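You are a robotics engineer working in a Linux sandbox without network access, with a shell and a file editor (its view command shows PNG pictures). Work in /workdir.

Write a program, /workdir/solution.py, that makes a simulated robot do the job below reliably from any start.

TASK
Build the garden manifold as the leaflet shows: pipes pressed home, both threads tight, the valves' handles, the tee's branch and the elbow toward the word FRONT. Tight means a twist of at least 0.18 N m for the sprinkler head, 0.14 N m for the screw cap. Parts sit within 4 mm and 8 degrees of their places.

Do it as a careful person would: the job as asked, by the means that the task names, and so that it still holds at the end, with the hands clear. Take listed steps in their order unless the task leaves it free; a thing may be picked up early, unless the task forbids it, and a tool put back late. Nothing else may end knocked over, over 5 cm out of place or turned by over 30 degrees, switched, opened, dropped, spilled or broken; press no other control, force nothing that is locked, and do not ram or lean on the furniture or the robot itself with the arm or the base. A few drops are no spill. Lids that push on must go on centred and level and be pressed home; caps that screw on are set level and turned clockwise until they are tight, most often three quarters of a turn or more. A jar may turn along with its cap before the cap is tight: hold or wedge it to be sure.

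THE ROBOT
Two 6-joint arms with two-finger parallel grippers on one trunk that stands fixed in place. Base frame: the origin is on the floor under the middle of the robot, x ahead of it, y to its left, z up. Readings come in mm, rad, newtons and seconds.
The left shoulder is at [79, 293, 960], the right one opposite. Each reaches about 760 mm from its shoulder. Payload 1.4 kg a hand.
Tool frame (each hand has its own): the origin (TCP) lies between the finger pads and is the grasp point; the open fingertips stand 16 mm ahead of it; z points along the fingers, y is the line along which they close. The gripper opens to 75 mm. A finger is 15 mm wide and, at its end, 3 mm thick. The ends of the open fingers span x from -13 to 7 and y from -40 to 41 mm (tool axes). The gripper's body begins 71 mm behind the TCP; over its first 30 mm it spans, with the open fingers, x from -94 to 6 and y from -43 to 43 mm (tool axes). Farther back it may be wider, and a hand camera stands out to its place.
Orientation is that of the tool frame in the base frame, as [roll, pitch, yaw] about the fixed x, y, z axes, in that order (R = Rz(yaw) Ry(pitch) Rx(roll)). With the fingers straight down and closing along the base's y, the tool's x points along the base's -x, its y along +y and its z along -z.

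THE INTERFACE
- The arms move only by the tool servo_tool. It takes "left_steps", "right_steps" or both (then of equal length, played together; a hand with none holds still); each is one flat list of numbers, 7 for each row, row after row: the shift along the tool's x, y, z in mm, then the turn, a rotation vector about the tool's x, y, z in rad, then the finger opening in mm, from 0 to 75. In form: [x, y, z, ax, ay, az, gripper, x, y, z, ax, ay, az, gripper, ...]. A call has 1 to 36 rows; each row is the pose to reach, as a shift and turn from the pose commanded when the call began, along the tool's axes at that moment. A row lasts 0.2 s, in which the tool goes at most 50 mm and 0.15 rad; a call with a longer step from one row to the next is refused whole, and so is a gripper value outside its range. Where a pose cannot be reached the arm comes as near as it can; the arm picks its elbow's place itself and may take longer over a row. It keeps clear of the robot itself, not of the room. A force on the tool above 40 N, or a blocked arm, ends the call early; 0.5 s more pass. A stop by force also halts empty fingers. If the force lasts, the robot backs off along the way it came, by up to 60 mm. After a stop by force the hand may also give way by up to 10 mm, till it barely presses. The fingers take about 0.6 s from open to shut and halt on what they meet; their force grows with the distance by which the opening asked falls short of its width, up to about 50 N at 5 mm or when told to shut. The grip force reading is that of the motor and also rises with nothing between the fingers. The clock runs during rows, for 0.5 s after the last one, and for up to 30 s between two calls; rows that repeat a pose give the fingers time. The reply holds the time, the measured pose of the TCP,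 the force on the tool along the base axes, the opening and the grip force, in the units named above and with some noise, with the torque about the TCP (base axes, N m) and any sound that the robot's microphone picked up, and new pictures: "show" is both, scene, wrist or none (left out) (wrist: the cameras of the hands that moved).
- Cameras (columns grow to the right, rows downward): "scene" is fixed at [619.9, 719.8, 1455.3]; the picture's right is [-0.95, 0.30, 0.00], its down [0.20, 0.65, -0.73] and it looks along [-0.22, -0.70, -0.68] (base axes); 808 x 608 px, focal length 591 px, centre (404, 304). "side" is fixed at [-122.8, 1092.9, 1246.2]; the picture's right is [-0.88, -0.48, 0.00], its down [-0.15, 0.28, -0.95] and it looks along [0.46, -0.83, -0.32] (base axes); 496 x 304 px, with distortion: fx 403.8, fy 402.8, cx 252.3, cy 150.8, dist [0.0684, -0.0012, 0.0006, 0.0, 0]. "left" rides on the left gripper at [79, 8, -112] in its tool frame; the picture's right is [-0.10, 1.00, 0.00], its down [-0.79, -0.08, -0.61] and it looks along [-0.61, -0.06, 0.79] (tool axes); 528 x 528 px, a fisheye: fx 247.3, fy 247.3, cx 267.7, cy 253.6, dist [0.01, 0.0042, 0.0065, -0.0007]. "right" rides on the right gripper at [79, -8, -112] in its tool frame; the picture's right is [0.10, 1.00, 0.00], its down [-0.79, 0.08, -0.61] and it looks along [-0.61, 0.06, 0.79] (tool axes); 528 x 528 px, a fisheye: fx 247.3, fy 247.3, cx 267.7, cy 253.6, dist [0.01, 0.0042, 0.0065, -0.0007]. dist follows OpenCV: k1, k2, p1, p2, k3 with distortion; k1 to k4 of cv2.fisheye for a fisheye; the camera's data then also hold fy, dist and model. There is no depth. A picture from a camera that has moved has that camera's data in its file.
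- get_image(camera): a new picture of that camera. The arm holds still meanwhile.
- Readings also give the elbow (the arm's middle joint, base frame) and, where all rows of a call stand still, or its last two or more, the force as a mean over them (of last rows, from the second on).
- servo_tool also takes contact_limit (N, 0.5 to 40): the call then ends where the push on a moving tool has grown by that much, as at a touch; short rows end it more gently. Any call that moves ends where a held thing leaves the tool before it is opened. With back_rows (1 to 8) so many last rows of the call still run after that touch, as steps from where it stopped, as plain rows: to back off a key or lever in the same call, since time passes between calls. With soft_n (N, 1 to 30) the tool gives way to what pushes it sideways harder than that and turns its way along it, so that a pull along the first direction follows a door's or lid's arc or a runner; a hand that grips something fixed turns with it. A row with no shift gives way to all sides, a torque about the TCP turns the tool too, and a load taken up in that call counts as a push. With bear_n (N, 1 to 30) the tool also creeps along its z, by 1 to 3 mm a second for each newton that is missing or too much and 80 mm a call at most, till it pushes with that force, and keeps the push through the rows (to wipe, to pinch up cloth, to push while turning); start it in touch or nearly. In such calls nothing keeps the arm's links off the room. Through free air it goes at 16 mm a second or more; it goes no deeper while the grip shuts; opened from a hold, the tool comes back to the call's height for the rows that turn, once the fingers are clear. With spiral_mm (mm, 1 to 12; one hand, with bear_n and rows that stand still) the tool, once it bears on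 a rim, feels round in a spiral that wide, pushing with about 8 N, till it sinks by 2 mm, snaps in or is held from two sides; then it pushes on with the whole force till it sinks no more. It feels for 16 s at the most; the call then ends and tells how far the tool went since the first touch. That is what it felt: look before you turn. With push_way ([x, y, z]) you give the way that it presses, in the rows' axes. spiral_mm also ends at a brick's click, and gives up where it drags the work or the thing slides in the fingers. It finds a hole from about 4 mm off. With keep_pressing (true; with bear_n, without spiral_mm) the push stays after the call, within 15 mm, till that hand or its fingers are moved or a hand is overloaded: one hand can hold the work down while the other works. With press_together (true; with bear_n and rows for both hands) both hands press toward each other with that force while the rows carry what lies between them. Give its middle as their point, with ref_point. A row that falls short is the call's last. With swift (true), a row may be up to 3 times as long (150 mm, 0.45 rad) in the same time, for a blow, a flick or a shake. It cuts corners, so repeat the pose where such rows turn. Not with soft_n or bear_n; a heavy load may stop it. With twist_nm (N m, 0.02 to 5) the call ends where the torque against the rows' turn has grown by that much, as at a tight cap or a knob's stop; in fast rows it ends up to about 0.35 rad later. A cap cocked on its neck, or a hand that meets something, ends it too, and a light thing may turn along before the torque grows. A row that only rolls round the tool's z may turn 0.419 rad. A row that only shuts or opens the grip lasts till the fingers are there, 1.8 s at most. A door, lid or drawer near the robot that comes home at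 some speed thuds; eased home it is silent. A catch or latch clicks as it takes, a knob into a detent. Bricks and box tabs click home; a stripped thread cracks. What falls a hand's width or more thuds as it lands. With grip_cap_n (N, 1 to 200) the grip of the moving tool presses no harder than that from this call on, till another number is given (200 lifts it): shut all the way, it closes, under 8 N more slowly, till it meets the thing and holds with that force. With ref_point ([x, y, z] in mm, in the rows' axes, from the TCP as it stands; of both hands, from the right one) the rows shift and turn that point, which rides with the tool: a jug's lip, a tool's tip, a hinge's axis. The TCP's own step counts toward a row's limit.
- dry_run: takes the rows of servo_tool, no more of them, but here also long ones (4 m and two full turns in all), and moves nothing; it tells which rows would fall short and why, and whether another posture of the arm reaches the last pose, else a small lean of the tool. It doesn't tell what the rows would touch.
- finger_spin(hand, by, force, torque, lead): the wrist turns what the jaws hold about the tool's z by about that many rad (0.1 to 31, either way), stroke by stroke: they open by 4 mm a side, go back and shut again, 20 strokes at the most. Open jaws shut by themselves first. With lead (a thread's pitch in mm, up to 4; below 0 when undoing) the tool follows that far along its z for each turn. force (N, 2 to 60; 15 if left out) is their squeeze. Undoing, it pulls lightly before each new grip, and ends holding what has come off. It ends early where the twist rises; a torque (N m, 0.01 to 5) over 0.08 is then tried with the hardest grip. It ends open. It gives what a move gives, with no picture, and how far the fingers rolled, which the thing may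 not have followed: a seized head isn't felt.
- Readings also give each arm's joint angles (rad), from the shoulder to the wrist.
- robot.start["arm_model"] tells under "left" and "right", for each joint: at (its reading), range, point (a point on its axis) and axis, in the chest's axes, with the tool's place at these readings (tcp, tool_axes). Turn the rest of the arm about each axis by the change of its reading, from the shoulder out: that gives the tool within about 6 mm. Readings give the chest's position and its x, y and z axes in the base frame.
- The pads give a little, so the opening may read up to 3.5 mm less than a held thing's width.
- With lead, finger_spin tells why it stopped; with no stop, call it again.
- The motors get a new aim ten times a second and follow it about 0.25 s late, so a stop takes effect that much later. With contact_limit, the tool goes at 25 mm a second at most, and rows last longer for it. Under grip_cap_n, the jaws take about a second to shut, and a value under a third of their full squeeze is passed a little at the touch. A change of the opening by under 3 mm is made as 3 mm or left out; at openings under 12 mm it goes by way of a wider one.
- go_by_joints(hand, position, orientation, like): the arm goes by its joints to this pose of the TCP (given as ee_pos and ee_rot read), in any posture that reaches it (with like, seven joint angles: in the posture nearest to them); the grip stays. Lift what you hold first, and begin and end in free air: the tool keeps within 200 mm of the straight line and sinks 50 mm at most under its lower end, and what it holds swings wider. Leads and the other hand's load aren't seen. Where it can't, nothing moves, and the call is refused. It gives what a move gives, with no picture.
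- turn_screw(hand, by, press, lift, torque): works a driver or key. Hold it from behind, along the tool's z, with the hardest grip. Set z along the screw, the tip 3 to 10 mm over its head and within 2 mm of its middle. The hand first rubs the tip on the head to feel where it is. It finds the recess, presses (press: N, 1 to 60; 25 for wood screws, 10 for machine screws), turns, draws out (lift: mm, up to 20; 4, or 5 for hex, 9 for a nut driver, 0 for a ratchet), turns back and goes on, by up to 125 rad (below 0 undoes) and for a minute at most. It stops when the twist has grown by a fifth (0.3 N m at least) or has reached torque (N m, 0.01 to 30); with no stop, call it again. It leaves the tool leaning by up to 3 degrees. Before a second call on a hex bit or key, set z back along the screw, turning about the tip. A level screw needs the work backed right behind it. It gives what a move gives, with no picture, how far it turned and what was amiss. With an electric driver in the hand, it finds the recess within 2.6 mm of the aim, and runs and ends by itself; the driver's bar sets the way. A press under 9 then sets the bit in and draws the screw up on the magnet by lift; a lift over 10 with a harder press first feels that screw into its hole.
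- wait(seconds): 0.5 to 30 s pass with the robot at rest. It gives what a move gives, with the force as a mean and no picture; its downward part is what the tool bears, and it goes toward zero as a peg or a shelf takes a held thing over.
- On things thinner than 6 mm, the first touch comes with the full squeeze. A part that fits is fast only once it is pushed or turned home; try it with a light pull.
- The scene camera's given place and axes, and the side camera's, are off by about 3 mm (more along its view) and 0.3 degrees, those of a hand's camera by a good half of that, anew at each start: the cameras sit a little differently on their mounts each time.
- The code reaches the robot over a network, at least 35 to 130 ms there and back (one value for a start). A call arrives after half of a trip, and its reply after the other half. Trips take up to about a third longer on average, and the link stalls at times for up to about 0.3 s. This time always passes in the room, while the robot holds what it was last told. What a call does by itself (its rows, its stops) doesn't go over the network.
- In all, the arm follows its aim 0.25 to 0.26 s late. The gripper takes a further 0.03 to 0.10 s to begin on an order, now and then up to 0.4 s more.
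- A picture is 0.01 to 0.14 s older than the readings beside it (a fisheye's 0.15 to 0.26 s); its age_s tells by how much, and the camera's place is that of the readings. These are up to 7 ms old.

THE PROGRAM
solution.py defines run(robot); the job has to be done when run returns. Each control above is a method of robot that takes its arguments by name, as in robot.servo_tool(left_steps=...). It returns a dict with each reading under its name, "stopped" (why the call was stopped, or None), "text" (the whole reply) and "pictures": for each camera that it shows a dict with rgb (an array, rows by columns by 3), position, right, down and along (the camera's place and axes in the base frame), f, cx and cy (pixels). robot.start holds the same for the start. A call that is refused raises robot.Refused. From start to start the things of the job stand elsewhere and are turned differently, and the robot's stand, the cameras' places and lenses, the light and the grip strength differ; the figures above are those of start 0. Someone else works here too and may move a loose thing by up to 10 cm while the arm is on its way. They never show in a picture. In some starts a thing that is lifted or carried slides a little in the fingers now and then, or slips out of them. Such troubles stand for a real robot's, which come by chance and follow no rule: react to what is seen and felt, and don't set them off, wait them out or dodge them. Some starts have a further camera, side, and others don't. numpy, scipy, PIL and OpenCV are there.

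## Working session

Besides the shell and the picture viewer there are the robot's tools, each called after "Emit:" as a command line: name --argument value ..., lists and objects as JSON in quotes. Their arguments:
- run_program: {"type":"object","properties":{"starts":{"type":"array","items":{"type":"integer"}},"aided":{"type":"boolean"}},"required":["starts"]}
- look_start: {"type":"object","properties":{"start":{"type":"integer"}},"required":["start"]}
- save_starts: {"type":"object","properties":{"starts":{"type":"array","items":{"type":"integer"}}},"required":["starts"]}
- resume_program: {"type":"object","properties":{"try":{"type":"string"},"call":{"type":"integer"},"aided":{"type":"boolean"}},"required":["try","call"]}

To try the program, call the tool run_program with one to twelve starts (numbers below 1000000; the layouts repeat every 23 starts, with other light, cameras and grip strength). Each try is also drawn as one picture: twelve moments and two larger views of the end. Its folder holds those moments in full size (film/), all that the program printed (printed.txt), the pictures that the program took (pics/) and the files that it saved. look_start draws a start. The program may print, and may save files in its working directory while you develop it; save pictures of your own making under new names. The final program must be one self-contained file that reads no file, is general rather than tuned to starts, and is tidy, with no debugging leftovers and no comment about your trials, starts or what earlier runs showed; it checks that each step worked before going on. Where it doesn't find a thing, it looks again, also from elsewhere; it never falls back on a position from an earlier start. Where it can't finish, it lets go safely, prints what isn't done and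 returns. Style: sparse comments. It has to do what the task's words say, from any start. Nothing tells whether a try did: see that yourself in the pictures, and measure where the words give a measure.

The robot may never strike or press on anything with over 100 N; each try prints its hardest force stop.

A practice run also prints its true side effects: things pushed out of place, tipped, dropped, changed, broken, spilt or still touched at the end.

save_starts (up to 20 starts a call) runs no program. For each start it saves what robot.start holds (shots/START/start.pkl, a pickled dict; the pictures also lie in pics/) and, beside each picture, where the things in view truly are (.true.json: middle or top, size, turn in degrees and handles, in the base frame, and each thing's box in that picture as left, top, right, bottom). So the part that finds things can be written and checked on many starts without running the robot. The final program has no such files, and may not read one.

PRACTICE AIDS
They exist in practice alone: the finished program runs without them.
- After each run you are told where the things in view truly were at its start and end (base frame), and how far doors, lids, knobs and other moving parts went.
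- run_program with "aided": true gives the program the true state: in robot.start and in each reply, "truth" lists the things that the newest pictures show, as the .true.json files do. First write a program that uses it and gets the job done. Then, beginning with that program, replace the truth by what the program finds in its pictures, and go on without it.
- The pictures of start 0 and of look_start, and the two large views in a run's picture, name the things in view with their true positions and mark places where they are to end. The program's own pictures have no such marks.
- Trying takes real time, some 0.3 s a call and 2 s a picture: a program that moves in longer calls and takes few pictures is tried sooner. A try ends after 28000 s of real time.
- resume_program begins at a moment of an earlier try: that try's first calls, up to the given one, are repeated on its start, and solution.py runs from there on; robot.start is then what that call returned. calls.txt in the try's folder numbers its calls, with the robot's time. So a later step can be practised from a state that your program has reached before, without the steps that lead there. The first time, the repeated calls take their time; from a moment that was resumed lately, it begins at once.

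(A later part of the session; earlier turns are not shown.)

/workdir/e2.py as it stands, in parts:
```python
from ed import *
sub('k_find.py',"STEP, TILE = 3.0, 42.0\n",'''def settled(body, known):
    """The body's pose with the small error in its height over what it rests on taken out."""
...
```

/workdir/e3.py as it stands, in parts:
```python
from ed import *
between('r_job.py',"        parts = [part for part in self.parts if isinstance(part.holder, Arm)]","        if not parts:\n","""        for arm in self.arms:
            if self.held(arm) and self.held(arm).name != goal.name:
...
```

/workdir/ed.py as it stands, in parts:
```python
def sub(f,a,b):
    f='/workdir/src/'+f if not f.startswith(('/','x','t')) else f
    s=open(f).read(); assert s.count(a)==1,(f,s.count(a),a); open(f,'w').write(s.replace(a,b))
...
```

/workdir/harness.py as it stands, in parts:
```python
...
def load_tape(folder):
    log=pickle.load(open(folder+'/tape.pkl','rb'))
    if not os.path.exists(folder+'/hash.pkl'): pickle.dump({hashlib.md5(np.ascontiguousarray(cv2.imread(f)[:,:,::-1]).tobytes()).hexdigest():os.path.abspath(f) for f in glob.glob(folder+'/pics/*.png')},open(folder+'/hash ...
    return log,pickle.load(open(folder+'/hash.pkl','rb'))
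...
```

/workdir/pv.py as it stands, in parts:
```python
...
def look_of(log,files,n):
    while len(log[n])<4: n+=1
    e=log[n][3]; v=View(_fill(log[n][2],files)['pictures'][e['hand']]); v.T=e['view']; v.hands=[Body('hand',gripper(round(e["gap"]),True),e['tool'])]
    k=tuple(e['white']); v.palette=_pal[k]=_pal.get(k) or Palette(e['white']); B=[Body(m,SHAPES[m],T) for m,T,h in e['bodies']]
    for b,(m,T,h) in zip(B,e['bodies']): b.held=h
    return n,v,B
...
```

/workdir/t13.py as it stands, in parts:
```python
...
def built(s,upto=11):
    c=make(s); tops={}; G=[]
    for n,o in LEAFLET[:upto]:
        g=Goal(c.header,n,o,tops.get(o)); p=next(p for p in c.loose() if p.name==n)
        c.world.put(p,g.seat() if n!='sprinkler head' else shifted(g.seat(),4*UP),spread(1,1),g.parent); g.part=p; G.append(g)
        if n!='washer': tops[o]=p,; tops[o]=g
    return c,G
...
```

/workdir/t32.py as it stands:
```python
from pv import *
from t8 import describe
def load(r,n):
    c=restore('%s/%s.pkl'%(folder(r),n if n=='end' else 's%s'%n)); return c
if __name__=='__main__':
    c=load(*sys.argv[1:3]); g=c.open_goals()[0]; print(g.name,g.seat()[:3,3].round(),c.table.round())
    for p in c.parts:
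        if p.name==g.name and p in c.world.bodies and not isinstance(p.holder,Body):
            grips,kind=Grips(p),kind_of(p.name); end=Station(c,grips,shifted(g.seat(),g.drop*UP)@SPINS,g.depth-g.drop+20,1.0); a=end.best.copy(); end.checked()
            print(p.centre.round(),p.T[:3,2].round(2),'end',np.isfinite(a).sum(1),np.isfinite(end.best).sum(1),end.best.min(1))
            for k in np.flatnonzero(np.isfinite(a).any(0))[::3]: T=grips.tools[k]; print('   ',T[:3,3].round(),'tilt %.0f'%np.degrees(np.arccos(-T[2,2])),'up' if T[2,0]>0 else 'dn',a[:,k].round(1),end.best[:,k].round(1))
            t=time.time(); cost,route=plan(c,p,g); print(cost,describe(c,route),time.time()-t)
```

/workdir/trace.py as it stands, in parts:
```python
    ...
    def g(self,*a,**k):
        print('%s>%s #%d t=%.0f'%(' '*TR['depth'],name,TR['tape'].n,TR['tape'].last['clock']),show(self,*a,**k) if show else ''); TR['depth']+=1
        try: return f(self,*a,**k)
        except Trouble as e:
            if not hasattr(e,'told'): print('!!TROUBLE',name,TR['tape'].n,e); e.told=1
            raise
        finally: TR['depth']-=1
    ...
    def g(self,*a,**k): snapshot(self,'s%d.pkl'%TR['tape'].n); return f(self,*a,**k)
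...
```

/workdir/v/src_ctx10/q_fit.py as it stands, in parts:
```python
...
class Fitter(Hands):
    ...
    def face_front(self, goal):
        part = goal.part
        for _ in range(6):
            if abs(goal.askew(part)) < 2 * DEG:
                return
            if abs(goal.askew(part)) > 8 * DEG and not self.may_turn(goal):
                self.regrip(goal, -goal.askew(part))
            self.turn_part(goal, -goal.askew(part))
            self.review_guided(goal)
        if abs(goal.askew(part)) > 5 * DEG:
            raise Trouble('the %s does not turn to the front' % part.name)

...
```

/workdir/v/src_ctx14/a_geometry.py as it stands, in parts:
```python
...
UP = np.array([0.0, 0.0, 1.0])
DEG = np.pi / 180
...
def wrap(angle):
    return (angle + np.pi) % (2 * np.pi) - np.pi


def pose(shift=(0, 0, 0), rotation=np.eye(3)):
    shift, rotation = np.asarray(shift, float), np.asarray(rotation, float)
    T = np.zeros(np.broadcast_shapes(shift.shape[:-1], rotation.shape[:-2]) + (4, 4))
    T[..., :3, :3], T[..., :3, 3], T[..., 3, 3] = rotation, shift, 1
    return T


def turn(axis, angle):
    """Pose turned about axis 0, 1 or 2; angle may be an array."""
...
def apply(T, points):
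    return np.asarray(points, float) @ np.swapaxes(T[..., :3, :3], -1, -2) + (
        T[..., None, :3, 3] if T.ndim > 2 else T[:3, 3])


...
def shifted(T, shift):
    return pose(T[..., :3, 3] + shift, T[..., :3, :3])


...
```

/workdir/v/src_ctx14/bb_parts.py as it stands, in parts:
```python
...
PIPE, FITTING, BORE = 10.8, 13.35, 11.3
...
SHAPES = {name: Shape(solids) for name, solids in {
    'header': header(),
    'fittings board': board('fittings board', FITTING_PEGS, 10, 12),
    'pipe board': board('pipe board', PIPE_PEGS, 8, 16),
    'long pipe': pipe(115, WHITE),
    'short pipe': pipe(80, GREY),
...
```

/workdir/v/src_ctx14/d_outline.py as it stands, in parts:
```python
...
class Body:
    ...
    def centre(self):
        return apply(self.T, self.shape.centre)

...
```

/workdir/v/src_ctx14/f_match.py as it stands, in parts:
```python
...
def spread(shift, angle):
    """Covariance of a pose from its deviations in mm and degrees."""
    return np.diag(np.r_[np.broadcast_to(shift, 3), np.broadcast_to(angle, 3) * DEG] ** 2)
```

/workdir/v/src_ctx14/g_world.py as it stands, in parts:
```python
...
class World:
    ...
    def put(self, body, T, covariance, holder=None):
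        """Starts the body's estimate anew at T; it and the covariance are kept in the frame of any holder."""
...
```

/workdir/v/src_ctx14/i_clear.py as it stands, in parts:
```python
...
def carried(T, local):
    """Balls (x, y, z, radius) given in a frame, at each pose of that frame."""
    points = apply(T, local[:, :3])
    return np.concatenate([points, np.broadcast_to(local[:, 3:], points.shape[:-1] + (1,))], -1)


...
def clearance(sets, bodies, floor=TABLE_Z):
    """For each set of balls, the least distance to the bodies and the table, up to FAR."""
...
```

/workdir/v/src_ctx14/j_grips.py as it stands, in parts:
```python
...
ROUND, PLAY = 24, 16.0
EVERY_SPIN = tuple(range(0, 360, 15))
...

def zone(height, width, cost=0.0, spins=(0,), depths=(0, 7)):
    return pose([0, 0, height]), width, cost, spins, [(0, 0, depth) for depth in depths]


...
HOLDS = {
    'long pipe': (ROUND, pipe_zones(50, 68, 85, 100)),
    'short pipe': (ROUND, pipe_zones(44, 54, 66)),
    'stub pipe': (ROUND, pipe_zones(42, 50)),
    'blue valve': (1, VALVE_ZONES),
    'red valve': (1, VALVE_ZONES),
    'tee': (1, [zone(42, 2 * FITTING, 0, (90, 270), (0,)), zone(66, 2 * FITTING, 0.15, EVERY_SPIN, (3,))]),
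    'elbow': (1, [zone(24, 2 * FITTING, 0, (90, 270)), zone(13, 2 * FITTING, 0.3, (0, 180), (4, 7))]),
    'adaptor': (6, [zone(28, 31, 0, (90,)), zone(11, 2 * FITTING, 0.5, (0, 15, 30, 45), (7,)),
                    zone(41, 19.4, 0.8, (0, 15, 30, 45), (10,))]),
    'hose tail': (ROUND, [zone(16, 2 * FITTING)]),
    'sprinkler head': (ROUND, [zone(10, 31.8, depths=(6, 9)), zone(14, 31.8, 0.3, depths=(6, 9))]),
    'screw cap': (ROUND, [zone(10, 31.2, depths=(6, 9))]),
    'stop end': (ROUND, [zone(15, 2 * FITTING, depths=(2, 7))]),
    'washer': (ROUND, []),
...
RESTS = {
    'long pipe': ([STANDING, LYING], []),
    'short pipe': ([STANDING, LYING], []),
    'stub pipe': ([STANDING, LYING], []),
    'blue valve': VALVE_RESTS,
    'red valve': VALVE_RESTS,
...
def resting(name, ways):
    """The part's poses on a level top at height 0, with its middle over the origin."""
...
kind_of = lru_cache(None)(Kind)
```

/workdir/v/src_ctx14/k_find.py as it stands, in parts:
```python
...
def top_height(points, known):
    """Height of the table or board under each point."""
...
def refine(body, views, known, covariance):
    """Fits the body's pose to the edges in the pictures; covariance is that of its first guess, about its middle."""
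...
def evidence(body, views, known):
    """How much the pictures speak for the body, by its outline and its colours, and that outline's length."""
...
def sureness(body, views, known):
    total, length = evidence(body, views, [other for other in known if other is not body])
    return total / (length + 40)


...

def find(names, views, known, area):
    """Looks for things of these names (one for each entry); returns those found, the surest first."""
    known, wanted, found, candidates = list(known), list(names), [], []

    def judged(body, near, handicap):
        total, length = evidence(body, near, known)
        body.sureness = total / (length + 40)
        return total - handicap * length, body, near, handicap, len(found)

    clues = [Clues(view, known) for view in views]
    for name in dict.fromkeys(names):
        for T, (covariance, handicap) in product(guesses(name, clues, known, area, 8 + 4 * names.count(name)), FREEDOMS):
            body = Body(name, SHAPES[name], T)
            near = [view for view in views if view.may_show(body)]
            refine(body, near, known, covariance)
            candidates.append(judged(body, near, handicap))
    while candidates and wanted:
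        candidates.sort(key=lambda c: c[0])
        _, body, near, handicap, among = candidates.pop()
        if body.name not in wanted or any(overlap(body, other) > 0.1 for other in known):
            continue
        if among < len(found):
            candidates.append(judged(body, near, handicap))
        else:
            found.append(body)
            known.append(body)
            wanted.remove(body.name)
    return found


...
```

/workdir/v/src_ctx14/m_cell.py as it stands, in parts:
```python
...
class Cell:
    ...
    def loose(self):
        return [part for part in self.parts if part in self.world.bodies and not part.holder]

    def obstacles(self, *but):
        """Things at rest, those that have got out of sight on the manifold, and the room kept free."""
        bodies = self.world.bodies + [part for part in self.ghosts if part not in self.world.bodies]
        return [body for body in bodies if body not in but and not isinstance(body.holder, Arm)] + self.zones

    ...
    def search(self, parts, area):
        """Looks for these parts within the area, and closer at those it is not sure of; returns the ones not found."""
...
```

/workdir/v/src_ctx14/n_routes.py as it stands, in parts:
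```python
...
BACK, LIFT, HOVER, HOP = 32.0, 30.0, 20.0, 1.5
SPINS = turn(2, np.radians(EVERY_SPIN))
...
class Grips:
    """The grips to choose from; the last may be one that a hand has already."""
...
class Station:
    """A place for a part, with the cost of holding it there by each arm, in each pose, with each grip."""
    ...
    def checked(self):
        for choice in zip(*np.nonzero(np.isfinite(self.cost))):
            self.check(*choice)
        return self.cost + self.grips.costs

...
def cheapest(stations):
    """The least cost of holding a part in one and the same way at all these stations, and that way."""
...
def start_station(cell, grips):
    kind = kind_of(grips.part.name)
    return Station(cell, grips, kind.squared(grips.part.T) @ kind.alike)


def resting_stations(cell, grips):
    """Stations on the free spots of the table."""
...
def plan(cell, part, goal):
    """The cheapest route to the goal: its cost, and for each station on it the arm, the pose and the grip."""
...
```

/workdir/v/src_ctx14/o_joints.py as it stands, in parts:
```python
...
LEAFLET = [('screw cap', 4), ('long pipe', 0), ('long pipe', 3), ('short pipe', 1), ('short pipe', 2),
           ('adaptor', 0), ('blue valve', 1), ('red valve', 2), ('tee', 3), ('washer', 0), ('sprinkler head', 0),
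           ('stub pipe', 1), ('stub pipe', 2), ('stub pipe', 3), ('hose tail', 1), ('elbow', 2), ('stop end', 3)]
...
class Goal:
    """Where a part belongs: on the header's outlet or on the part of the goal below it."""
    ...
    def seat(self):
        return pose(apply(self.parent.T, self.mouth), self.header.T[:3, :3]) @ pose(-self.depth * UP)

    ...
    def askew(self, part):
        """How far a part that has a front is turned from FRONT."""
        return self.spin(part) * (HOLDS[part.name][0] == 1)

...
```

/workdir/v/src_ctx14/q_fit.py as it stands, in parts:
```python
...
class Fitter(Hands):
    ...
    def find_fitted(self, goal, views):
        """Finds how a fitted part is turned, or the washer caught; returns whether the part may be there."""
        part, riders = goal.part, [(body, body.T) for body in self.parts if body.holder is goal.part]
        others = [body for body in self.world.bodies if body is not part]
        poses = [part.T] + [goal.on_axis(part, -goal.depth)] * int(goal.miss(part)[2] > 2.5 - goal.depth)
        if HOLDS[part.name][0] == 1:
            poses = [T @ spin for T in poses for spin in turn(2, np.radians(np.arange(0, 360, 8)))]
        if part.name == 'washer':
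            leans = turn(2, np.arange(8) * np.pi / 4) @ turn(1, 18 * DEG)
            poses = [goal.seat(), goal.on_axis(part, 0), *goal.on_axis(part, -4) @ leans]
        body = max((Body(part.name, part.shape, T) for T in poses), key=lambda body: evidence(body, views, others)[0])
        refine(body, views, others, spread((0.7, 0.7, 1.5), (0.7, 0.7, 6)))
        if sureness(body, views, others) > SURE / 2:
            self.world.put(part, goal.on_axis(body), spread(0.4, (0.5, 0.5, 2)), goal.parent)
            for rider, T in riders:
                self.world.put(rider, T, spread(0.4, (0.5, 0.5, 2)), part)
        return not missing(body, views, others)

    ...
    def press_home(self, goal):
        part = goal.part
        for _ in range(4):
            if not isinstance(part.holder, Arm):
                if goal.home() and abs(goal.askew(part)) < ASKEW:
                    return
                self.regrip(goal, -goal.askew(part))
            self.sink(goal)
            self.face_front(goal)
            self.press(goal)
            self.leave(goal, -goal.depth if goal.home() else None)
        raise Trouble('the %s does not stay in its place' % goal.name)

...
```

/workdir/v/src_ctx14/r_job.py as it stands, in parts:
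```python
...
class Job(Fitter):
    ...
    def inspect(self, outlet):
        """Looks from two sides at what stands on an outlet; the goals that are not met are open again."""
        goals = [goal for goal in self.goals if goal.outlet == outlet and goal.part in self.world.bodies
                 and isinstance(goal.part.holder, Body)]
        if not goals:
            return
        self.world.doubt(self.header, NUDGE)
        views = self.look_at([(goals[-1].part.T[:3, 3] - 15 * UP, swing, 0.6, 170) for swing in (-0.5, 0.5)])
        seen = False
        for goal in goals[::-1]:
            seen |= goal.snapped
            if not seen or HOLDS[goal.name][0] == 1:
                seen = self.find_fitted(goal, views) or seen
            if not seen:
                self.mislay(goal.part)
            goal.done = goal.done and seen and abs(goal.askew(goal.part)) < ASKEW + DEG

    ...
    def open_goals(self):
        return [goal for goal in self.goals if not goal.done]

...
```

View /workdir/v/a.png

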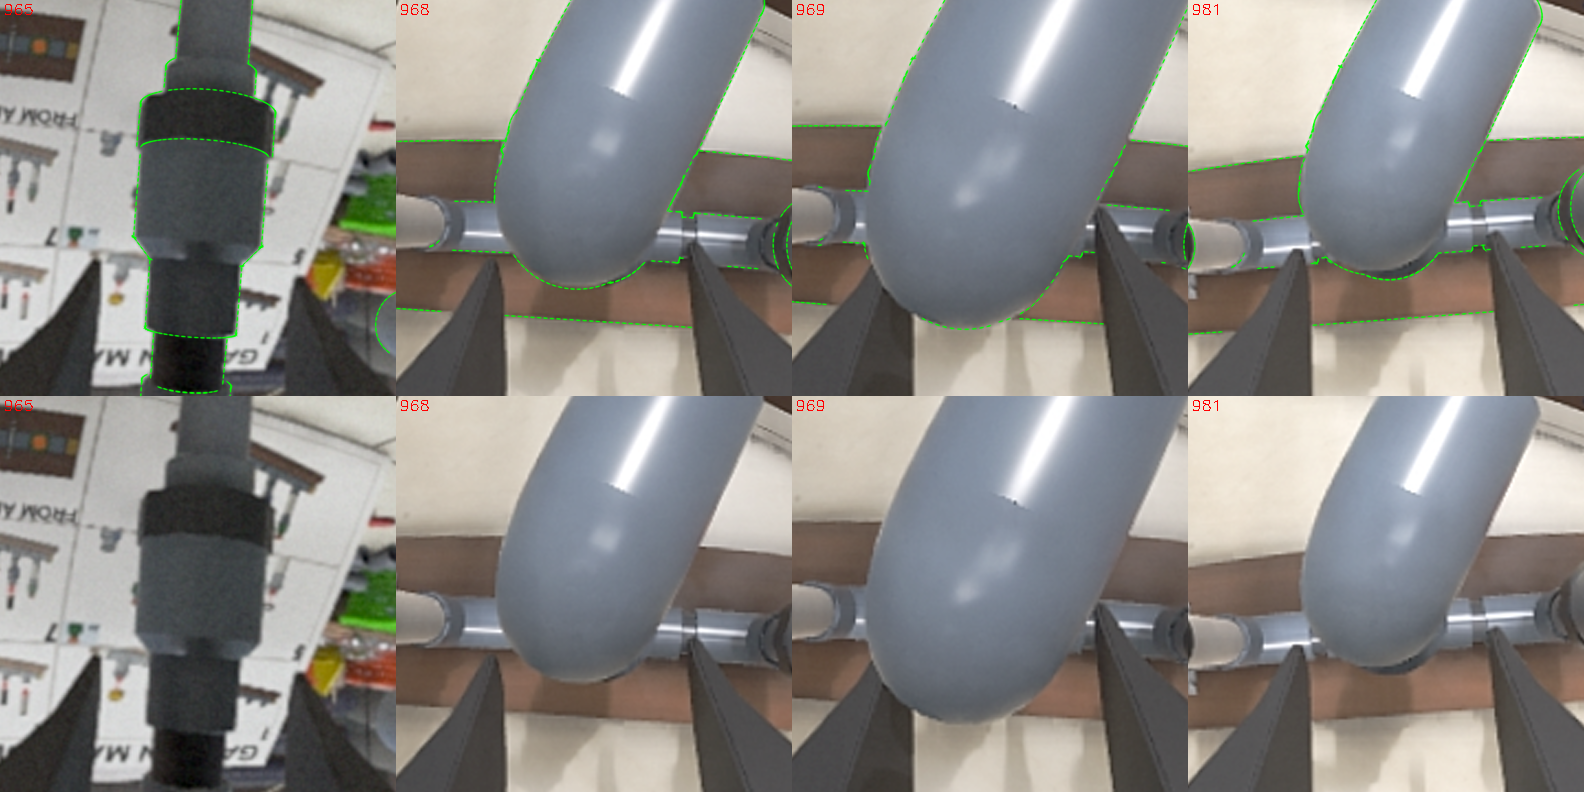

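```bash
cd /workdir; cat pv.py; cat t51.py | head -50; cat t49.py; sed -n 1,40p t8.py; cat t13.py
```

```text
# pv.py run call[,call..] [zoom half cx cy] : wrist pictures of these calls; O=0 leaves out the overlay
from dv2 import *
exec(open('/workdir/harness.py').read())
def folder(r): return glob.glob('/workdir/runs/'+r+'*')[0] if not os.path.exists('/workdir/runs/'+r) else '/workdir/runs/'+r
_pal={}
def look_of(log,files,n):
    while len(log[n])<4: n+=1
    e=log[n][3]; v=View(_fill(log[n][2],files)['pictures'][e['hand']]); v.T=e['view']; v.hands=[Body('hand',gripper(round(e["gap"]),True),e['tool'])]
    k=tuple(e['white']); v.palette=_pal[k]=_pal.get(k) or Palette(e['white']); B=[Body(m,SHAPES[m],T) for m,T,h in e['bodies']]
    for b,(m,T,h) in zip(B,e['bodies']): b.held=h
    return n,v,B
def tile(ims,f='v/a.png',w=1100):
    k=max(1,min(len(ims),int(w/ims[0].shape[1]))); ims=ims+[ims[0]*0]*(-len(ims)%k); cv2.imwrite(f,np.vstack([np.hstack(ims[i:i+k]) for i in range(0,len(ims),k)]))
def crop(v,B,z,half,cx,cy,text=''):
    im=draw(v,Outline(v,B,B+v.hands) if B else None,z); cx,cy=np.clip([cx,cy],half,528-half); im=im[int(z*(cy-half)):,int(z*(cx-half)):][:int(2*z*half),:int(2*z*half)].copy(); cv2.putText(im,text,(3,14),0,.5,(0,0,255)); return im
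if __name__=='__main__':
    log,files=load_tape(folder(sys.argv[1])); z,half,cx,cy=[float(x) for x in (sys.argv[3:]+['2','80','267','220'][len(sys.argv)-3:])]; ims=[]
    for n in map(int,sys.argv[2].split(',')):
        n,v,B=look_of(log,files,n); ims.append(crop(v,B*(os.environ.get('O')!='0'),z,half,cx,cy,str(n)))
    tile(ims)
# t51.py glob: replays the first looks over each mouth and tries regain in shadow
from t32 import *
import re
Job.sureness=Hands.sureness
def step(c,log,files,n,doubt=None):
    name,args,r=log[n][:3]; arm=next(a for a in c.arms if a.hand+'_steps' in args); r=fill(r,files)
    arm.note(r)
    if r.get('pictures'): arm.view=arm.take_in(r['pictures'][arm.hand]); c.world.observe(arm,arm.view)
    return arm
for d in sorted(glob.glob('runs/'+sys.argv[1])):
    try: log,files=load_tape(d)
    except Exception: continue
    txt=open(d+'/out.txt').read(); k=0
    for m in re.finditer(r'>enter #(\d+)',txt):
        n0=int(m[1]); m2=re.search(r' (\d+)[lr] watch<review.*\n\s+(\d+)[lr] second_look',txt[m.end():m.end()+2500])
        if not m2 or not os.path.exists('%s/s%d.pkl'%(d,n0)): continue
        c=restore('%s/s%d.pkl'%(d,n0)); p=next((p for p in c.parts if isinstance(p.holder,Arm)),None)
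        if p is None or p.name=='washer': continue
        arm=p.holder; n1,n2=int(m2[1]),int(m2[2])
        for n in range(n0+1,n1): step(c,log,files,n)
        c.world.doubt(c.header,NUDGE); sinking=np.r_[arm.T[2,:3],0,0,0]; c.world.doubt(p,c.in_hand(arm,p,SLIDE+2*np.outer(sinking,sinking))); expected=inverse(arm.T)@p.T
        step(c,log,files,n1); o=step(c,log,files,n2); arm.view.T=arm.camera(); views=[arm.view,o.view]
        t=time.process_time(); now=c.sureness(p,*views); score,b=c.likeliest(arm,p,expected,views); k+=1
        far=b and norm(apply(b.T,p.shape.points)-apply(p.T,p.shape.points)).max()
        if b and (score>now and far>2.5):
            T=[np.array(t['centre']) for t in log[n2][2].get('truth') or [] if NAMES.get(t['name'],t['name'])==p.name]; T=min(T,key=lambda t:norm(t-p.centre)) if T else np.zeros(3)
            print(d[5:],n2,p.name,'now %.2f best %.2f far %.1f'%(now,score,far),'err now',(T-p.centre).round(1),'best',(T-b.centre).round(1),'lean %.1f'%np.degrees(angle_between(b.T[:3,2],p.T[:3,2])),'%.1fs'%(time.process_time()-t),flush=True)
    print(d[5:],k,'tested',flush=True)
# t49.py run snapshot: why a route is (not) found for the open goal
from t32 import *
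def why(c,p,g):
    grips=Grips(p); print(p.name,p.centre.round(),'axis',p.T[:3,2].round(2),'x',p.T[:3,0].round(2),'held',p.holder and getattr(p.holder,'hand',1))
    if not p.holder:
        st=start_station(c,grips); a=np.isfinite(st.cost).sum((1,2)); b=st.checked(); print(' start reach',a,'clear',np.isfinite(b).sum((1,2)),'best',b.min((1,2)))
        for side,k,gi in sorted(zip(*np.nonzero(np.isfinite(b))),key=lambda x:b[x])[:6]:
            T=st.tools[k,gi]; print('    ','LR'[side],grips.tools[gi][:3,3].round(),'tilt %.0f'%np.degrees(np.arccos(-T[2,2])),'%.1f'%b[side,k,gi])
    t=time.time(); cost,route=plan(c,p,g); print(' route %.1f'%cost,describe(c,route),'%.1fs'%(time.time()-t))
if __name__=='__main__':
    c=load(*sys.argv[1:3]); g=c.open_goals()[0]; print(g.name,g.seat()[:3,3].round(),c.table.round().tolist(),len(c.spots))
    for p in c.parts:
        if p.name==g.name and p in c.world.bodies and not isinstance(p.holder,Body): why(c,p,g)
    for d in c.decoys:
        p=next(p for p in c.parts if p.name==d.name and p not in c.world.bodies); c.world.put(p,d.T,spread(1,1)); why(c,p,g); c.world.forget(p)
from t2 import *
class FakeRobot:
    def __init__(s,st): s.start=st
def make(s):
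    st=pickle.load(open(f'shots/{s%23}/start.pkl','rb')); c=Cell(FakeRobot(st)); B=truth_bodies([l['truth'] for l in L[s]]); known=[b for b in B if b.name in SLABS]
    for b in known: c.world.put(c.slabs[b.name],b.T,spread(1,1))
    left,right=c.slabs['pipe board'].T[:3,3],c.slabs['fittings board'].T[:3,3]; c.zones=surroundings(left,right)
    c.table=np.array([[(left[0]+right[0])/2-168,right[1]-185],[(left[0]+right[0])/2+160,left[1]+190]])
    c.spots=[np.array([x,y,TABLE_Z]) for x in c.table[0,0]+np.array([45,85,130]) for y in range(-140,211,70)]
    f=f'v/found{s}.pkl'
    if not os.path.exists(f):
        F=[]
        for side in (0,1):
            p=c.slabs[['pipe board','fittings board'][side]].T[:2,3]; F+=find(FIT if side else PIP,views(s,[side,2+side,4+side,6+side]),known,(p-[190,190],p+[190,220]))
        pickle.dump([(b.name,b.T,b.sureness) for b in F],open(f,'wb'))
    for n,T,su in pickle.load(open(f,'rb')):
        p=next(p for p in c.parts if p.name==n and p not in c.world.bodies); u=min([u for u in B if u.name==n],key=lambda u:norm(u.T[:3,3]-T[:3,3]))
        if n=='washer' or n in('adaptor','stop end') and (norm(u.centre-apply(T,u.shape.centre))>5 or abs(u.T[2,2]-T[2,2])>.3): T=u.T
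        c.world.put(p,T,spread(1,1))
    return c
def describe(c,route):
    o=[]
    for st,(side,k,g) in route:
        T=st.tools[k,g]; P=st.poses[k]; o.append('%s%d'%('LR'[side],np.degrees(np.arccos(-T[2,2])))+('@%d'%norm(T[:2,3]-shoulder(c.arms[side].hand)[:2]) if st.work else '')+('' if P[2,2]>.98 else '_')+('y%d'%(k*15) if st.work and k and HOLDS[st.grips.part.name][0]==1 else ''))
    return ' '.join(o)
if __name__=='__main__':
  for s in map(int,sys.argv[1].split(',')):
    if s not in L: continue
    c=make(s); tops={}; out=[]; t=time.time()
    for n,o in LEAFLET:
        g=Goal(c.header,n,o,tops.get(o)); P=[(plan(c,p,g),p) for p in c.loose() if p.name==n]; (cost,route),p=min(P,key=lambda x:x[0][0])
        out.append('%s %.1f %s'%(n[:4],cost,describe(c,route)) if cost>float(sys.argv[2]) else ''); c.world.put(p,g.seat(),spread(1,1),g.parent); g.part=p
        if n!='washer': tops[o]=g
    print(s%23,'%.0fs'%(time.time()-t),'; '.join(x for x in out if x),flush=True)
from t8 import *
def built(s,upto=11):
    c=make(s); tops={}; G=[]
    for n,o in LEAFLET[:upto]:
        g=Goal(c.header,n,o,tops.get(o)); p=next(p for p in c.loose() if p.name==n)
        c.world.put(p,g.seat() if n!='sprinkler head' else shifted(g.seat(),4*UP),spread(1,1),g.parent); g.part=p; G.append(g)
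        if n!='washer': tops[o]=p,; tops[o]=g
    return c,G
if __name__=='__main__':
  for s in map(int,sys.argv[1].split(',')):
    if s not in L: continue
    c,G=built(s); part=G[10].part; below=G[10].parent
    holds=Station(c,Grips(below),below.T@kind_of('adaptor').alike,0,tilts=(90,115))
    turns=Station(c,Grips(part),part.T@SPINS,0,0.5)
    t=time.time()
    for ch in zip(*np.nonzero(np.isfinite(holds.cost))): holds.check(*ch)
    for ch in zip(*np.nonzero(np.isfinite(turns.cost))): turns.check(*ch)
    print(s%23,below.T[:3,3].round(),'yaw',round(np.degrees(np.arctan2(c.header.T[1,0],c.header.T[0,0]))),np.isfinite(holds.cost).sum((1,2)),np.isfinite(turns.cost).sum((1,2)),'%.1fs'%(time.time()-t))
    res=[]
    for side,k,g in zip(*np.nonzero(np.isfinite(holds.cost))):
        arm,oth=c.arms[side],c.arms[1-side]; T=holds.tools[k,g]; bulk=arm.bulk(arm.joints(T)[0],27)
        cost=turns.cost[1-side].copy(); ok=np.isfinite(cost)
        if not ok.any(): continue
        gaps=room(oth,oth.joints(turns.tools[ok])[0],hand_balls(32+PLAY)[::3] if 0 else hand_balls(32+PLAY),bulk)
        cost[ok]+=np.where(gaps>4,0.8*np.exp(-gaps/5),np.inf); gp=np.zeros(cost.shape); gp[ok]=gaps
        gain=1-0.3*(cost+turns.grips.costs); sums=np.cumsum([np.roll(gain,n,0) for n in range(12)],0)
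        n,kk,gg=np.unravel_index(sums.argmax(),sums.shape)
        if np.isfinite(sums.max()):
            U=turns.tools[kk,gg]
            res.append((sums.max()-2*holds.cost[side,k,g],'hold %s tilt%d cam%s head%d(b%d) cost%.1f | sweep %d tilt%d cam%s gap%.0f'%('LR'[side],np.degrees(np.arccos(-T[2,2])),'up' if T[2,0]>0 else 'dn',np.degrees(np.arctan2(T[1,2],T[0,2])),np.degrees(bearing(arm,T[:3,3])),holds.cost[side,k,g],n*15,np.degrees(np.arccos(-U[2,2])),'up' if U[2,0]>0 else 'dn',min(gp[kk-b,gg] for b in range(n+1)))))
    for r in sorted(res)[::-1][:2]: print('    %.1f %s'%r,flush=True)
    print('    n',len(res),'%.0fs'%(time.time()-t))
```

```bash
cd /workdir; cat > t52.py <<'EOF'
# t52.py glob: evidence over spin for fitted parts at each find_fitted; error of the best spin and its advantage over the true one
from t32 import *
import re
for d in sorted(glob.glob('runs/'+sys.argv[1])):
    try: log,files=load_tape(d)
    except Exception: continue
    txt=open(d+'/out.txt').read(); n=0; last=[]; out=[]
    for line in txt.split('\n'):
        m=re.match(r'\s+(\d+)[lr] (\S+)',line)
        if m: last=(last+[(int(m[1]),m[2])])[-6:]
        m=re.search(r'fitted (red valve|blue valve|tee|elbow) \w+ sure (\S+).*askew (\S+)\s+T\S+ \S+ \S+ t\S+ y(\S+) \|.* y(\S+)',line)
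        if not m: continue
        ns=[k for k,_ in last if len(log[k])>3]; ns=ns[-2:] if last[-1][1].startswith(('second','travel')) else ns[-1:]
        V=[look_of(log,files,k) for k in ns]; B=V[-1][2]; p=next(b for b in B if b.name==m[1]); h=next(b for b in B if b.name=='header'); others=[b for b in B if b is not p]
        true=np.radians(float(m[4])-float(m[5])); T0=pose(p.T[:3,3],h.T[:3,:3])@turn(2,true); A=np.arange(-180,180,4)
        e=np.array([evidence(Body(p.name,p.shape,T0@turn(2,a*DEG)),[v[1] for v in V],others)[0] for a in A]); near=np.abs(A)<=4
        err=np.degrees(wrap(np.radians(float(m[3]))-true))
        out.append('%s%d:%+.0f(%d;%+.0f)'%(m[1][:3],ns[-1],err,len(ns),e[~near].max()-e[near].max()))
    print(d[5:],' '.join(out),flush=True)
EOF
python t52.py '029*' 2>&1 | cut -c1-600
```

```text
029_start100 blu369:+0(2;-163) red395:+1(2;-174) tee422:+0(2;-178) elb1052:-0(1;-188) blu1088:-0(2;-98) elb1091:-0(2;-349) red1091:-0(2;-121) tee1093:-0(2;-145) red1111:-0(1;-159) blu1115:-0(2;-91) elb1117:+0(2;-408) red1117:+0(2;-130) tee1119:-0(2;-162) elb1136:-0(1;-179) blu1140:-0(2;-96) elb1142:-0(2;-331) red1142:+0(2;-130) tee1144:-0(2;-130)
029_start103 blu400:-1(2;-153) blu957:-1(2;-138) tee962:-0(2;-174)
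029_start106 blu596:-0(2;-107) red622:-1(2;-137) tee649:+0(2;-113) blu816:+1(1;+51) red816:+0(1;+47) tee816:-1(1;+7)
029_start108 
029_start110 blu370:-0(2;-142) red406:-1(2;-157) tee435:+0(2;-128) elb962:-1(2;-191) blu1008:+0(2;-93) elb1010:-0(2;-276) red1010:-0(2;-108) tee1013:-0(2;-78) red1028:+0(1;-137) red1040:-0(1;-124) blu1044:+0(2;-98) elb1046:-1(2;-249) red1046:-0(2;-109) tee1049:-0(2;-127) elb1066:+0(1;-148) blu1070:+0(2;-103) elb1072:+0(2;-192) red1072:-0(2;-126) tee1075:-0(2;-124)
029_start112 blu376:-0(2;-153) red402:+0(2;-182) tee429:+0(2;-160) elb803:-0(2;-112) blu835:-0(2;-80) elb837:-1(2;-170) red837:-1(2;-92) tee840:-0(2;-83)
029_start114 blu475:+0(2;-95) red500:+0(2;-137) tee527:-0(2;-91) red769:+0(2;-159) red810:+0(2;-142) elb850:-0(1;-50) elb860:-1(1;-49) elb864:-1(2;-26) red864:+0(2;-173) elb868:-1(2;-34) red868:+0(2;-161) elb872:-0(2;-32) red872:+0(2;-157) elb876:-1(2;-21) red876:+0(2;-154) elb880:-1(2;-33) red880:+0(2;-161) elb884:-1(2;-31) red884:+0(2;-153) elb888:-1(2;-33) red888:+0(2;-163) elb892:-1(2;-33) red892:+0(2;-158) red896:+0(2;-187) blu932:+0(2;-92) red934:+0(2;-192) tee937:-0(2;-95)
029_start92 blu428:+0(2;-145) red453:+0(2;-186) tee480:-1(2;-98) blu885:+0(2;-123) red887:-0(2;-204) tee890:+0(2;-162) tee906:-1(1;-1) blu911:+0(2;-119) red913:-0(2;-228) tee916:-0(2;-57)
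029_start95 blu448:-0(2;-144) red474:-0(2;-164) tee502:-0(2;-136) elb940:+0(2;-136) blu978:+0(2;-110) elb980:+0(2;-155) red980:+1(2;-110) tee983:+0(2;-106)
029_start97 blu406:+1(2;-71) blu420:+1(1;-32) red449:+1(2;-23) red462:-0(1;-41) tee488:+0(2;-76) blu736:-0(2;-45) elb901:+0(2;-66) elb914:+1(1;-72) blu944:+0(2;-75) elb946:-0(2;-34) red946:+0(2;-59) tee949:+1(2;-82) red965:+7(1;+1) red981:+18(1;-1) red995:+17(1;+0) blu1000:+1(2;-52) elb1002:+0(2;-24) red1002:+0(2;-54) tee1005:+1(2;-75) red1021:-18(1;+2) red1036:-33(1;+1) red1048:-0(1;-8) red1060:+8(1;+2) elb1065:-0(2;-11) red1065:+1(2;-56) elb1078:+0(1;-92) blu1082:+1(2;-76) elb1084:-0(2;-40) red1084:+1(2;-68) tee1087:+1(2;-88) red1103:-8(1;+1) red1118:-1(1;+2) red1132:-7(1;+2) red1146:+24(1;+
```

```bash
cd /workdir; for r in 100 110 95 112; do echo == $r; grep -E "fitted (red|elbow)|>install.*(red|elbow|stub)|turn_part.*askew" runs/029_start$r/out.txt | sed 's/^ *//' | sed -E 's/miss ?\([^)]*\)//; s/T\([^)]*\)//g' | cut -c1-110 | tail -24; done
```

```text
== 100
>install #369 t=872 == red valve
fitted red valve True sure 49  askew 0.6   t0 y-95.0 |   t0 y-95.0
>install #829 t=2927 == stub pipe
>install #855 t=2984 == stub pipe
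>install #881 t=3042 == stub pipe
>install #1008 t=3286 == elbow
1034r touch<turn_part g25.9 F(-2 -3 -0) Tz0.01  lean1.0 askew12.9
fitted elbow True sure 41  askew 13.1  | 
1048l touch<turn_part g26.0 F(4 -1 2) Tz0.00  lean0.7 askew0.1
fitted elbow True sure 51  askew -0.1   t1 y-95.0 |   t0 y-95.0
fitted elbow True sure 51  askew -0.2   t1 y-95.0 |   t0 y-95.0
fitted red valve True sure 48  askew -6.4   t0 y-101.0 |   t0 y-95.0
>install #1096 t=3522 == red valve
1107l touch<turn_part g35.9 F(-0 2 -1) Tz-0.05  lean0.8 askew0.0
fitted red valve True sure 38  askew -0.3   t0 y-95.0 |   t0 y-95.0
fitted elbow True sure 49  askew 6.4   t1 y-89.0 |   t0 y-95.0
fitted red valve True sure 44  askew 0.1   t0 y-95.0 |   t0 y-95.0
>install #1122 t=3614 == elbow
1132l touch<turn_part g25.9 F(1 -1 1) Tz0.03  lean0.8 askew0.4
fitted elbow True sure 46  askew 0.6   t1 y-94.0 |   t0 y-95.0
fitted elbow True sure 49  askew 0.8   t1 y-94.0 |   t0 y-95.0
fitted red valve True sure 44  askew 0.0   t0 y-95.0 |   t0 y-95.0
== 110
>install #370 t=850 == red valve
fitted red valve True sure 48  askew -1.0   t0 y-91.0 |   t0 y-91.0
>install #810 t=1798 == stub pipe
>install #839 t=1868 == stub pipe
>install #868 t=1934 == stub pipe
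>install #933 t=2077 == elbow
956r touch<turn_part g25.9 F(-2 -2 0) Tz0.01  lean1.1 askew0.2
fitted elbow True sure 42  askew -1.0   t1 y-97.0 |   t0 y-97.0
fitted elbow True sure 40  askew -0.4   t1 y-97.0 |   t0 y-97.0
fitted red valve True sure 38  askew -12.4   t0 y-109.0 |   t0 y-97.0
>install #1015 t=2278 == red valve
fitted red valve True sure 34  askew -11.8   t0 y-109.0 |   t0 y-97.0
1036l touch<turn_part g36.0 F(-0 0 -0) Tz-0.02  lean0.8 askew-0.0
fitted red valve True sure 33  askew -0.5   t0 y-97.0 |   t0 y-97.0
fitted elbow True sure 41  askew 13.4   t1 y-83.0 |   t0 y-97.0
fitted red valve True sure 39  askew -0.2   t0 y-97.0 |   t0 y-97.0
>install #1051 t=2390 == elbow
1062l touch<turn_part g25.9 F(1 -2 -0) Tz0.00  lean1.1 askew0.1
fitted elbow True sure 35  askew -1.7   t2 y-99.0 |   t0 y-97.0
fitted elbow True sure 39  askew -1.6   t2 y-99.0 |   t0 y-97.0
fitted red valve True sure 39  askew -1.2   t0 y-98.0 |   t0 y-97.0
== 95
>install #448 t=1071 == red valve
fitted red valve True sure 53  askew -0.1   t0 y-93.0 |   t0 y-93.0
>install #793 t=1773 == stub pipe
>install #825 t=1842 == stub pipe
>install #853 t=1903 == stub pipe
>install #912 t=2028 == elbow
934r touch<turn_part g25.8 F(-2 -3 -1) Tz0.05  lean1.0 askew0.1
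fitted elbow True sure 32  askew 0.5   t2 y-93.0 |   t0 y-93.0
fitted elbow True sure 30  askew 0.1   t2 y-93.0 |   t0 y-93.0
fitted red valve True sure 43  askew -1.4   t0 y-95.0 |   t0 y-93.0
== 112
>install #376 t=886 == red valve
fitted red valve True sure 51  askew 0.5   t0 y-88.0 |   t0 y-88.0
>install #638 t=1874 == stub pipe
>install #665 t=1958 == stub pipe
>install #694 t=2029 == stub pipe
>install #769 t=2213 == elbow
fitted elbow True sure 41  askew -0.5   t2 y-88.0 |   t0 y-88.0
fitted elbow True sure 36  askew -0.7   t2 y-88.0 |   t0 y-88.0
fitted red valve True sure 37  askew 1.4   t0 y-86.0 |   t0 y-88.0
```

```bash
cd /workdir; cat ed.py; cat > e.py <<'EOF'
from ed import *
sub('q_fit.py','''        body = max((Body(part.name, part.shape, T) for T in poses), key=lambda body: evidence(body, views, others)[0])
''','''        # where the front is hidden all turns look alike, so the present one counts for more
        body = max((Body(part.name, part.shape, T) for T in poses), key=lambda body: evidence(body, views, others)[0]
                   - 8 * (abs(wrap(goal.askew(body) - goal.askew(part))) > DEG))
''')
sub('r_job.py','ASKEW + DEG','ASKEW + 2 * DEG')
sub('r_job.py','''        for _ in range(4):
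            while self.open_goals():''','''        for _ in range(6):
            while self.open_goals():''')
sub('j_grips.py','''def zone(height, width, cost=0.0, spins=(0,), depths=(0, 7)):
    return pose([0, 0, height]), width''','''def zone(height, width, cost=0.0, spins=(0,), depths=(0, 7), y=0.0):
    return pose([0, y, height]), width''')
sub('j_grips.py','''zone(13, 2 * FITTING, 0.3, (0, 180), (4, 7))]),''','''zone(13, 2 * FITTING, 0.3, (0, 180), (4, 7)),
                  zone(28, 53.2, 0.6, (0, 180), (0, 4), -13.2)]),''')
sub('k_find.py','''        else:
            found.append(body)
''','''        else:
            if HOLDS[body.name][0] == 1 and body.T[2, 2] < 0.99:
                body = respun(body, near, known)
            found.append(body)
''')
sub('k_find.py','''def find(names, views, known, area):
''','''def respun(body, views, known):
    """The body, or itself turned about its axis if that suits better, as where it leans on something."""
    turned = max((Body(body.name, body.shape, T) for T in body.T @ turn(2, np.radians(np.arange(20, 341, 20)))),
                 key=lambda other: evidence(other, views, known)[0])
    refine(turned, views, known, spread(3, 10))
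    turned.sureness = sureness(turned, views, known)
    return turned if turned.sureness > body.sureness + 0.03 else body


def find(names, views, known, area):
''')
EOF
python e.py; ./mk.sh; cat > t53.py <<'EOF'
# t53.py starts names n: routes for parts dropped at random on the table
from t13 import *
rng=np.random.default_rng(int(os.environ.get('SEED',0)))
for s in map(int,sys.argv[1].split(',')):
    out=[]; t=time.time()
    for name in sys.argv[2].split(','):
        i=max(k for k,(n,o) in enumerate(LEAFLET) if n.startswith(name)); name,o=LEAFLET[i]
        c,G=built(s,i); below=[g for g in G if g.outlet==o and g.name!='washer']; g=Goal(c.header,name,o,below[-1] if below else None); p=next(p for p in c.loose() if p.name==name); bad=[]; costs=[]
        for _ in range(int(sys.argv[3])):
            ways=sum(RESTS[name],[])
            while 1:
                w=ways[rng.integers(len(ways))]; T=shifted(turn(2,rng.uniform(0,7))@resting(name,[w])[0],np.r_[rng.uniform(c.table[0]+[20,100],c.table[1]-[40,100]),720])
                T=shifted(T,(top_height(apply(T,p.shape.points),c.world.bodies).max()-720)*UP)
                if clearance(carried(T,kind_of(name).skin),[b for b in c.obstacles(p) if not b.name.endswith('board')],-np.inf)>3: break
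            c.world.put(p,T,spread(1,1)); cost,route=plan(c,p,g); costs.append(cost)
            if not route: bad.append('%s@%d,%d%s'%(w,*p.centre[:2],'' if np.isfinite(cheapest([start_station(c,Grips(p))])[0]) else 'X'))
        out.append('%s %d/%d %s'%(name[:5],len(bad),len(costs),' '.join(bad).replace(', ',',')))
    print(s%23,'%.0fs'%(time.time()-t),'\n   '.join(out),flush=True)
EOF
(timeout 550 python t53.py 46,51 elbow,red,tee,stop,stub,hose,sprink,adap,screw,long,short 6 > o1.txt 2>&1 &) ; timeout 550 python t53.py 48,57 elbow,red,tee,stop,stub,hose,sprink,adap,screw,long,short 6 > o2.txt 2>&1; sleep 5; cat o1.txt o2.txt
```

```text
def sub(f,a,b):
    f='/workdir/src/'+f if not f.startswith(('/','x','t')) else f
    s=open(f).read(); assert s.count(a)==1,(f,s.count(a),a); open(f,'w').write(s.replace(a,b))
def between(f,a,b,new):
    f='/workdir/src/'+f if not f.startswith(('/','x','t')) else f
    s=open(f).read(); i=s.index(a); j=s.index(b,i+1) if b else len(s); open(f,'w').write(s[:i]+new+s[j:])
0 210s elbow 1/6 (90,0)@626,455X
   red v 3/6 (180,0)@539,-222X (180,0)@473,142X (93,165)@554,409X
   tee 4/6 (90,180)@590,455X (90,0)@608,-360X (90,180)@376,334 (180,0)@507,307X
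   stop  1/6 (180,0)@380,170
   stub  0/6 
   hose  0/6 
   sprin 0/6 
   adapt 1/6 (85,0)@622,336X
   screw 2/6 (152,0)@621,449X (180,0)@476,115X
   long  0/6 
   short 0/6 
5 219s elbow 1/6 (90,180)@472,353
   red v 4/6 (180,0)@466,106X (180,0)@471,235X (93,165)@384,-352X (180,0)@491,29X
   tee 4/6 (180,0)@298,174 (90,180)@359,-255X (180,0)@461,-12X (90,180)@506,-425X
   stop  1/6 (180,0)@548,176
   stub  1/6 (90,0)@325,-365X
   hose  3/6 (90,0)@528,-134X (180,0)@436,141 (104,0)@438,-382X
   sprin 1/6 (163,0)@464,12X
   adapt 1/6 (85,0)@538,-98X
   screw 3/6 (180,0)@543,-124X (180,0)@383,-345X (180,0)@289,359X
   long  0/6 
   short 0/6 
2 257s elbow 0/6 
   red v 3/6 (180,0)@442,-373X (180,0)@376,-10X (93,165)@457,255X
   tee 3/6 (90,180)@494,301X (90,0)@512,-510X (90,180)@280,180X
   stop  1/6 (180,0)@283,17
   stub  0/6 
   hose  0/6 
   sprin 0/6 
   adapt 1/6 (85,0)@525,182
   screw 3/6 (152,0)@525,295X (152,0)@390,-175X (28,0)@483,228X
   long  0/6 
   short 0/6 
11 231s elbow 0/6 
   red v 1/6 (180,0)@559,290X
   tee 5/6 (180,0)@386,229 (90,180)@447,-203X (90,0)@471,48X (90,180)@594,-374X (90,180)@447,55X
   stop  2/6 (180,0)@636,231 (180,0)@505,-275
   stub  0/6 
   hose  0/6 
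   sprin 0/6 
   adapt 1/6 (180,0)@469,-14
   screw 2/6 (180,0)@401,-336X (180,0)@471,-293X
   long  0/6 
   short 0/6 
```

```bash
cd /workdir; cat > e.py <<'EOF'
from ed import *
sub('j_grips.py','''zone(66, 2 * FITTING, 0.15, EVERY_SPIN, (3,))]),''','''zone(66, 2 * FITTING, 0.15, EVERY_SPIN, (3,)),
                zone(66, 2 * FITTING, 0.4, (0, 180), (8,)), zone(12, 2 * FITTING, 0.6, (0, 180), (8,))]),''')
sub('j_grips.py','''[zone(10, 31.2, depths=(6, 9))]''','''[zone(10, 31.2, depths=(6, 9)), zone(5, 31.2, 0.8, depths=(9,))]''')
sub('j_grips.py','''[zone(15, 2 * FITTING, depths=(2, 7))]''','''[zone(15, 2 * FITTING, depths=(2, 7)), zone(8, 2 * FITTING, 0.8, depths=(7,))]''')
sub('j_grips.py',''''hose tail': (ROUND, [zone(16, 2 * FITTING)]),''',''''hose tail': (ROUND, [zone(16, 2 * FITTING), zone(43, 14.2, 0.8, depths=(10,))]),''')
sub('t53.py','ways=sum(RESTS[name],[])','ways=[w for w in sum(RESTS[name],[]) if w!=(180,0) or SHAPES[name].half[2]<20]')
EOF
python e.py; ./mk.sh; (timeout 550 python t53.py 46,51 red,tee,stop,hose,screw 8 > o1.txt 2>&1 &) ; timeout 550 python t53.py 48,57 red,tee,stop,hose,screw 8 > o2.txt 2>&1; sleep 15; cat o1.txt o2.txt
```

```text
0 159s red v 0/8 
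   tee 0/8 
   stop  0/8 
   hose  0/8 
   screw 3/8 (180,0)@444,221 (152,0)@461,-113 (180,0)@382,219
5 133s red v 4/8 (93,165)@508,-375X (93,15)@543,235 (93,15)@525,-83 (90,-90)@355,-330
   tee 2/8 (90,180)@471,125 (90,0)@323,242
   stop  1/8 (180,0)@504,160
   hose  0/8 
   screw 1/8 (180,0)@298,174
2 187s red v 0/8 
   tee 0/8 
   stop  1/8 (90,0)@519,253X
   hose  0/8 
   screw 3/8 (180,0)@347,68 (152,0)@364,-264 (180,0)@285,65
11 135s red v 3/8 (93,165)@596,-324X (90,-90)@496,-71 (93,15)@589,336X
   tee 0/8 
   stop  0/8 
   hose  1/8 (104,0)@620,-362X
   screw 1/8 (180,0)@386,229
```

```bash
cd /workdir; cat > q.py <<'EOF'
from t13 import *
def dbg(s,name,w,xy,yaw=0):
    i=max(k for k,(n,o) in enumerate(LEAFLET) if n.startswith(name)); name,o=LEAFLET[i]
    c,G=built(s,i); below=[g for g in G if g.outlet==o and g.name!='washer']; g=Goal(c.header,name,o,below[-1] if below else None); p=next(p for p in c.loose() if p.name==name)
    c.world.put(p,shifted(turn(2,yaw)@resting(name,[w])[0],np.r_[xy,720]),spread(1,1)); grips=Grips(p)
    def nm(gs): return ' '.join(sorted({'%d/%d/%d'%(round(apply(grips.tools[k],[0,0,0])[2]),round(np.degrees(np.arccos(-grips.tools[k][2,2]))),np.sign(grips.tools[k][2,0])) for k in gs},key=lambda x:int(x.split('/')[1])))
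    b=start_station(c,grips).checked(); print('start',[nm(np.flatnonzero(np.isfinite(b[side]).any(0))) for side in (0,1)])
    e=Station(c,grips,g.seat()@SPINS,g.depth+HOVER,1.0).checked(); print('end',[nm(np.flatnonzero(np.isfinite(e[side]).any(0))) for side in (0,1)])
    R=resting_stations(c,grips); print(len(R)); ok={}
    for r in R[::7]:
        k=round(r.poses[0][2,2]); ok.setdefault(k,set()).update(np.flatnonzero(np.isfinite(r.checked()).any((0,1))))
    for k in ok: print('rest',k,nm(ok[k]))
if __name__=='__main__':
    dbg(48,'screw',(180,0),(347,68))
EOF
python q.py | cut -c1-700
```

```text
start ['-1/135/1', '-1/135/1']
end ['15/53/-1 10/53/-1 14/53/-1 14/60/-1 12/68/-1 13/68/-1 12/75/-1', '14/0/-1 19/0/-1 16/0/-1 16/8/1 14/8/-1 19/8/1 14/8/1 16/8/-1 19/8/-1 14/15/1 16/15/1 19/15/-1 14/15/-1 16/15/-1 19/15/1 18/23/-1 16/23/-1 13/23/1 16/23/1 18/23/1 13/23/-1 18/30/-1 13/30/1 18/30/1 15/30/1 13/30/-1 15/30/-1 17/37/1 12/37/1 15/37/1 15/38/-1 12/38/-1 17/38/-1 16/45/1 14/45/1 11/45/1 14/45/-1 16/45/-1 11/45/-1 10/52/1 14/52/1 15/52/1 14/53/-1 15/53/-1 10/53/-1 14/60/-1 13/60/-1 15/60/1 10/60/-1 13/68/-1 8/68/-1 12/68/-1 12/75/-1 7/75/-1']
156
rest 1 19/0/-1 19/8/-1 19/8/1 19/15/1 19/15/-1 18/23/-1 18/23/1 18/30/-1 18/30/1 17/37/1 17/38/-1 16/45/-1
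rest 0 16/45/1 11/45/1 14/45/1 10/52/1 14/52/1 15/52/1 14/53/-1 15/53/-1 10/53/-1 14/60/-1 13/60/-1 15/60/1 10/60/-1 10/60/1 13/60/1 13/68/-1 8/68/1 12/68/1 8/68/-1 12/68/-1 13/68/1 12/75/-1 7/75/-1 7/75/1 12/75/1 11/82/1 6/82/1 6/83/-1 11/83/-1 5/90/1 10/90/-1 10/90/1 5/90/-1 9/97/1 4/97/1 4/98/-1 9/98/-1 8/105/-1 3/105/-1 3/105/1 8/105/1 2/112/-1 2/112/1 8/112/1 7/112/1 7/112/-1 8/112/-1 7/120/1 1/120/1 7/120/-1 6/120/1 1/120/-1 6/120/-1 6/128/1 0/128/1 5/128/1 6/128/-1 0/128/-1 5/128/-1 -1/135/-1 6/135/-1 4/135/-1
```

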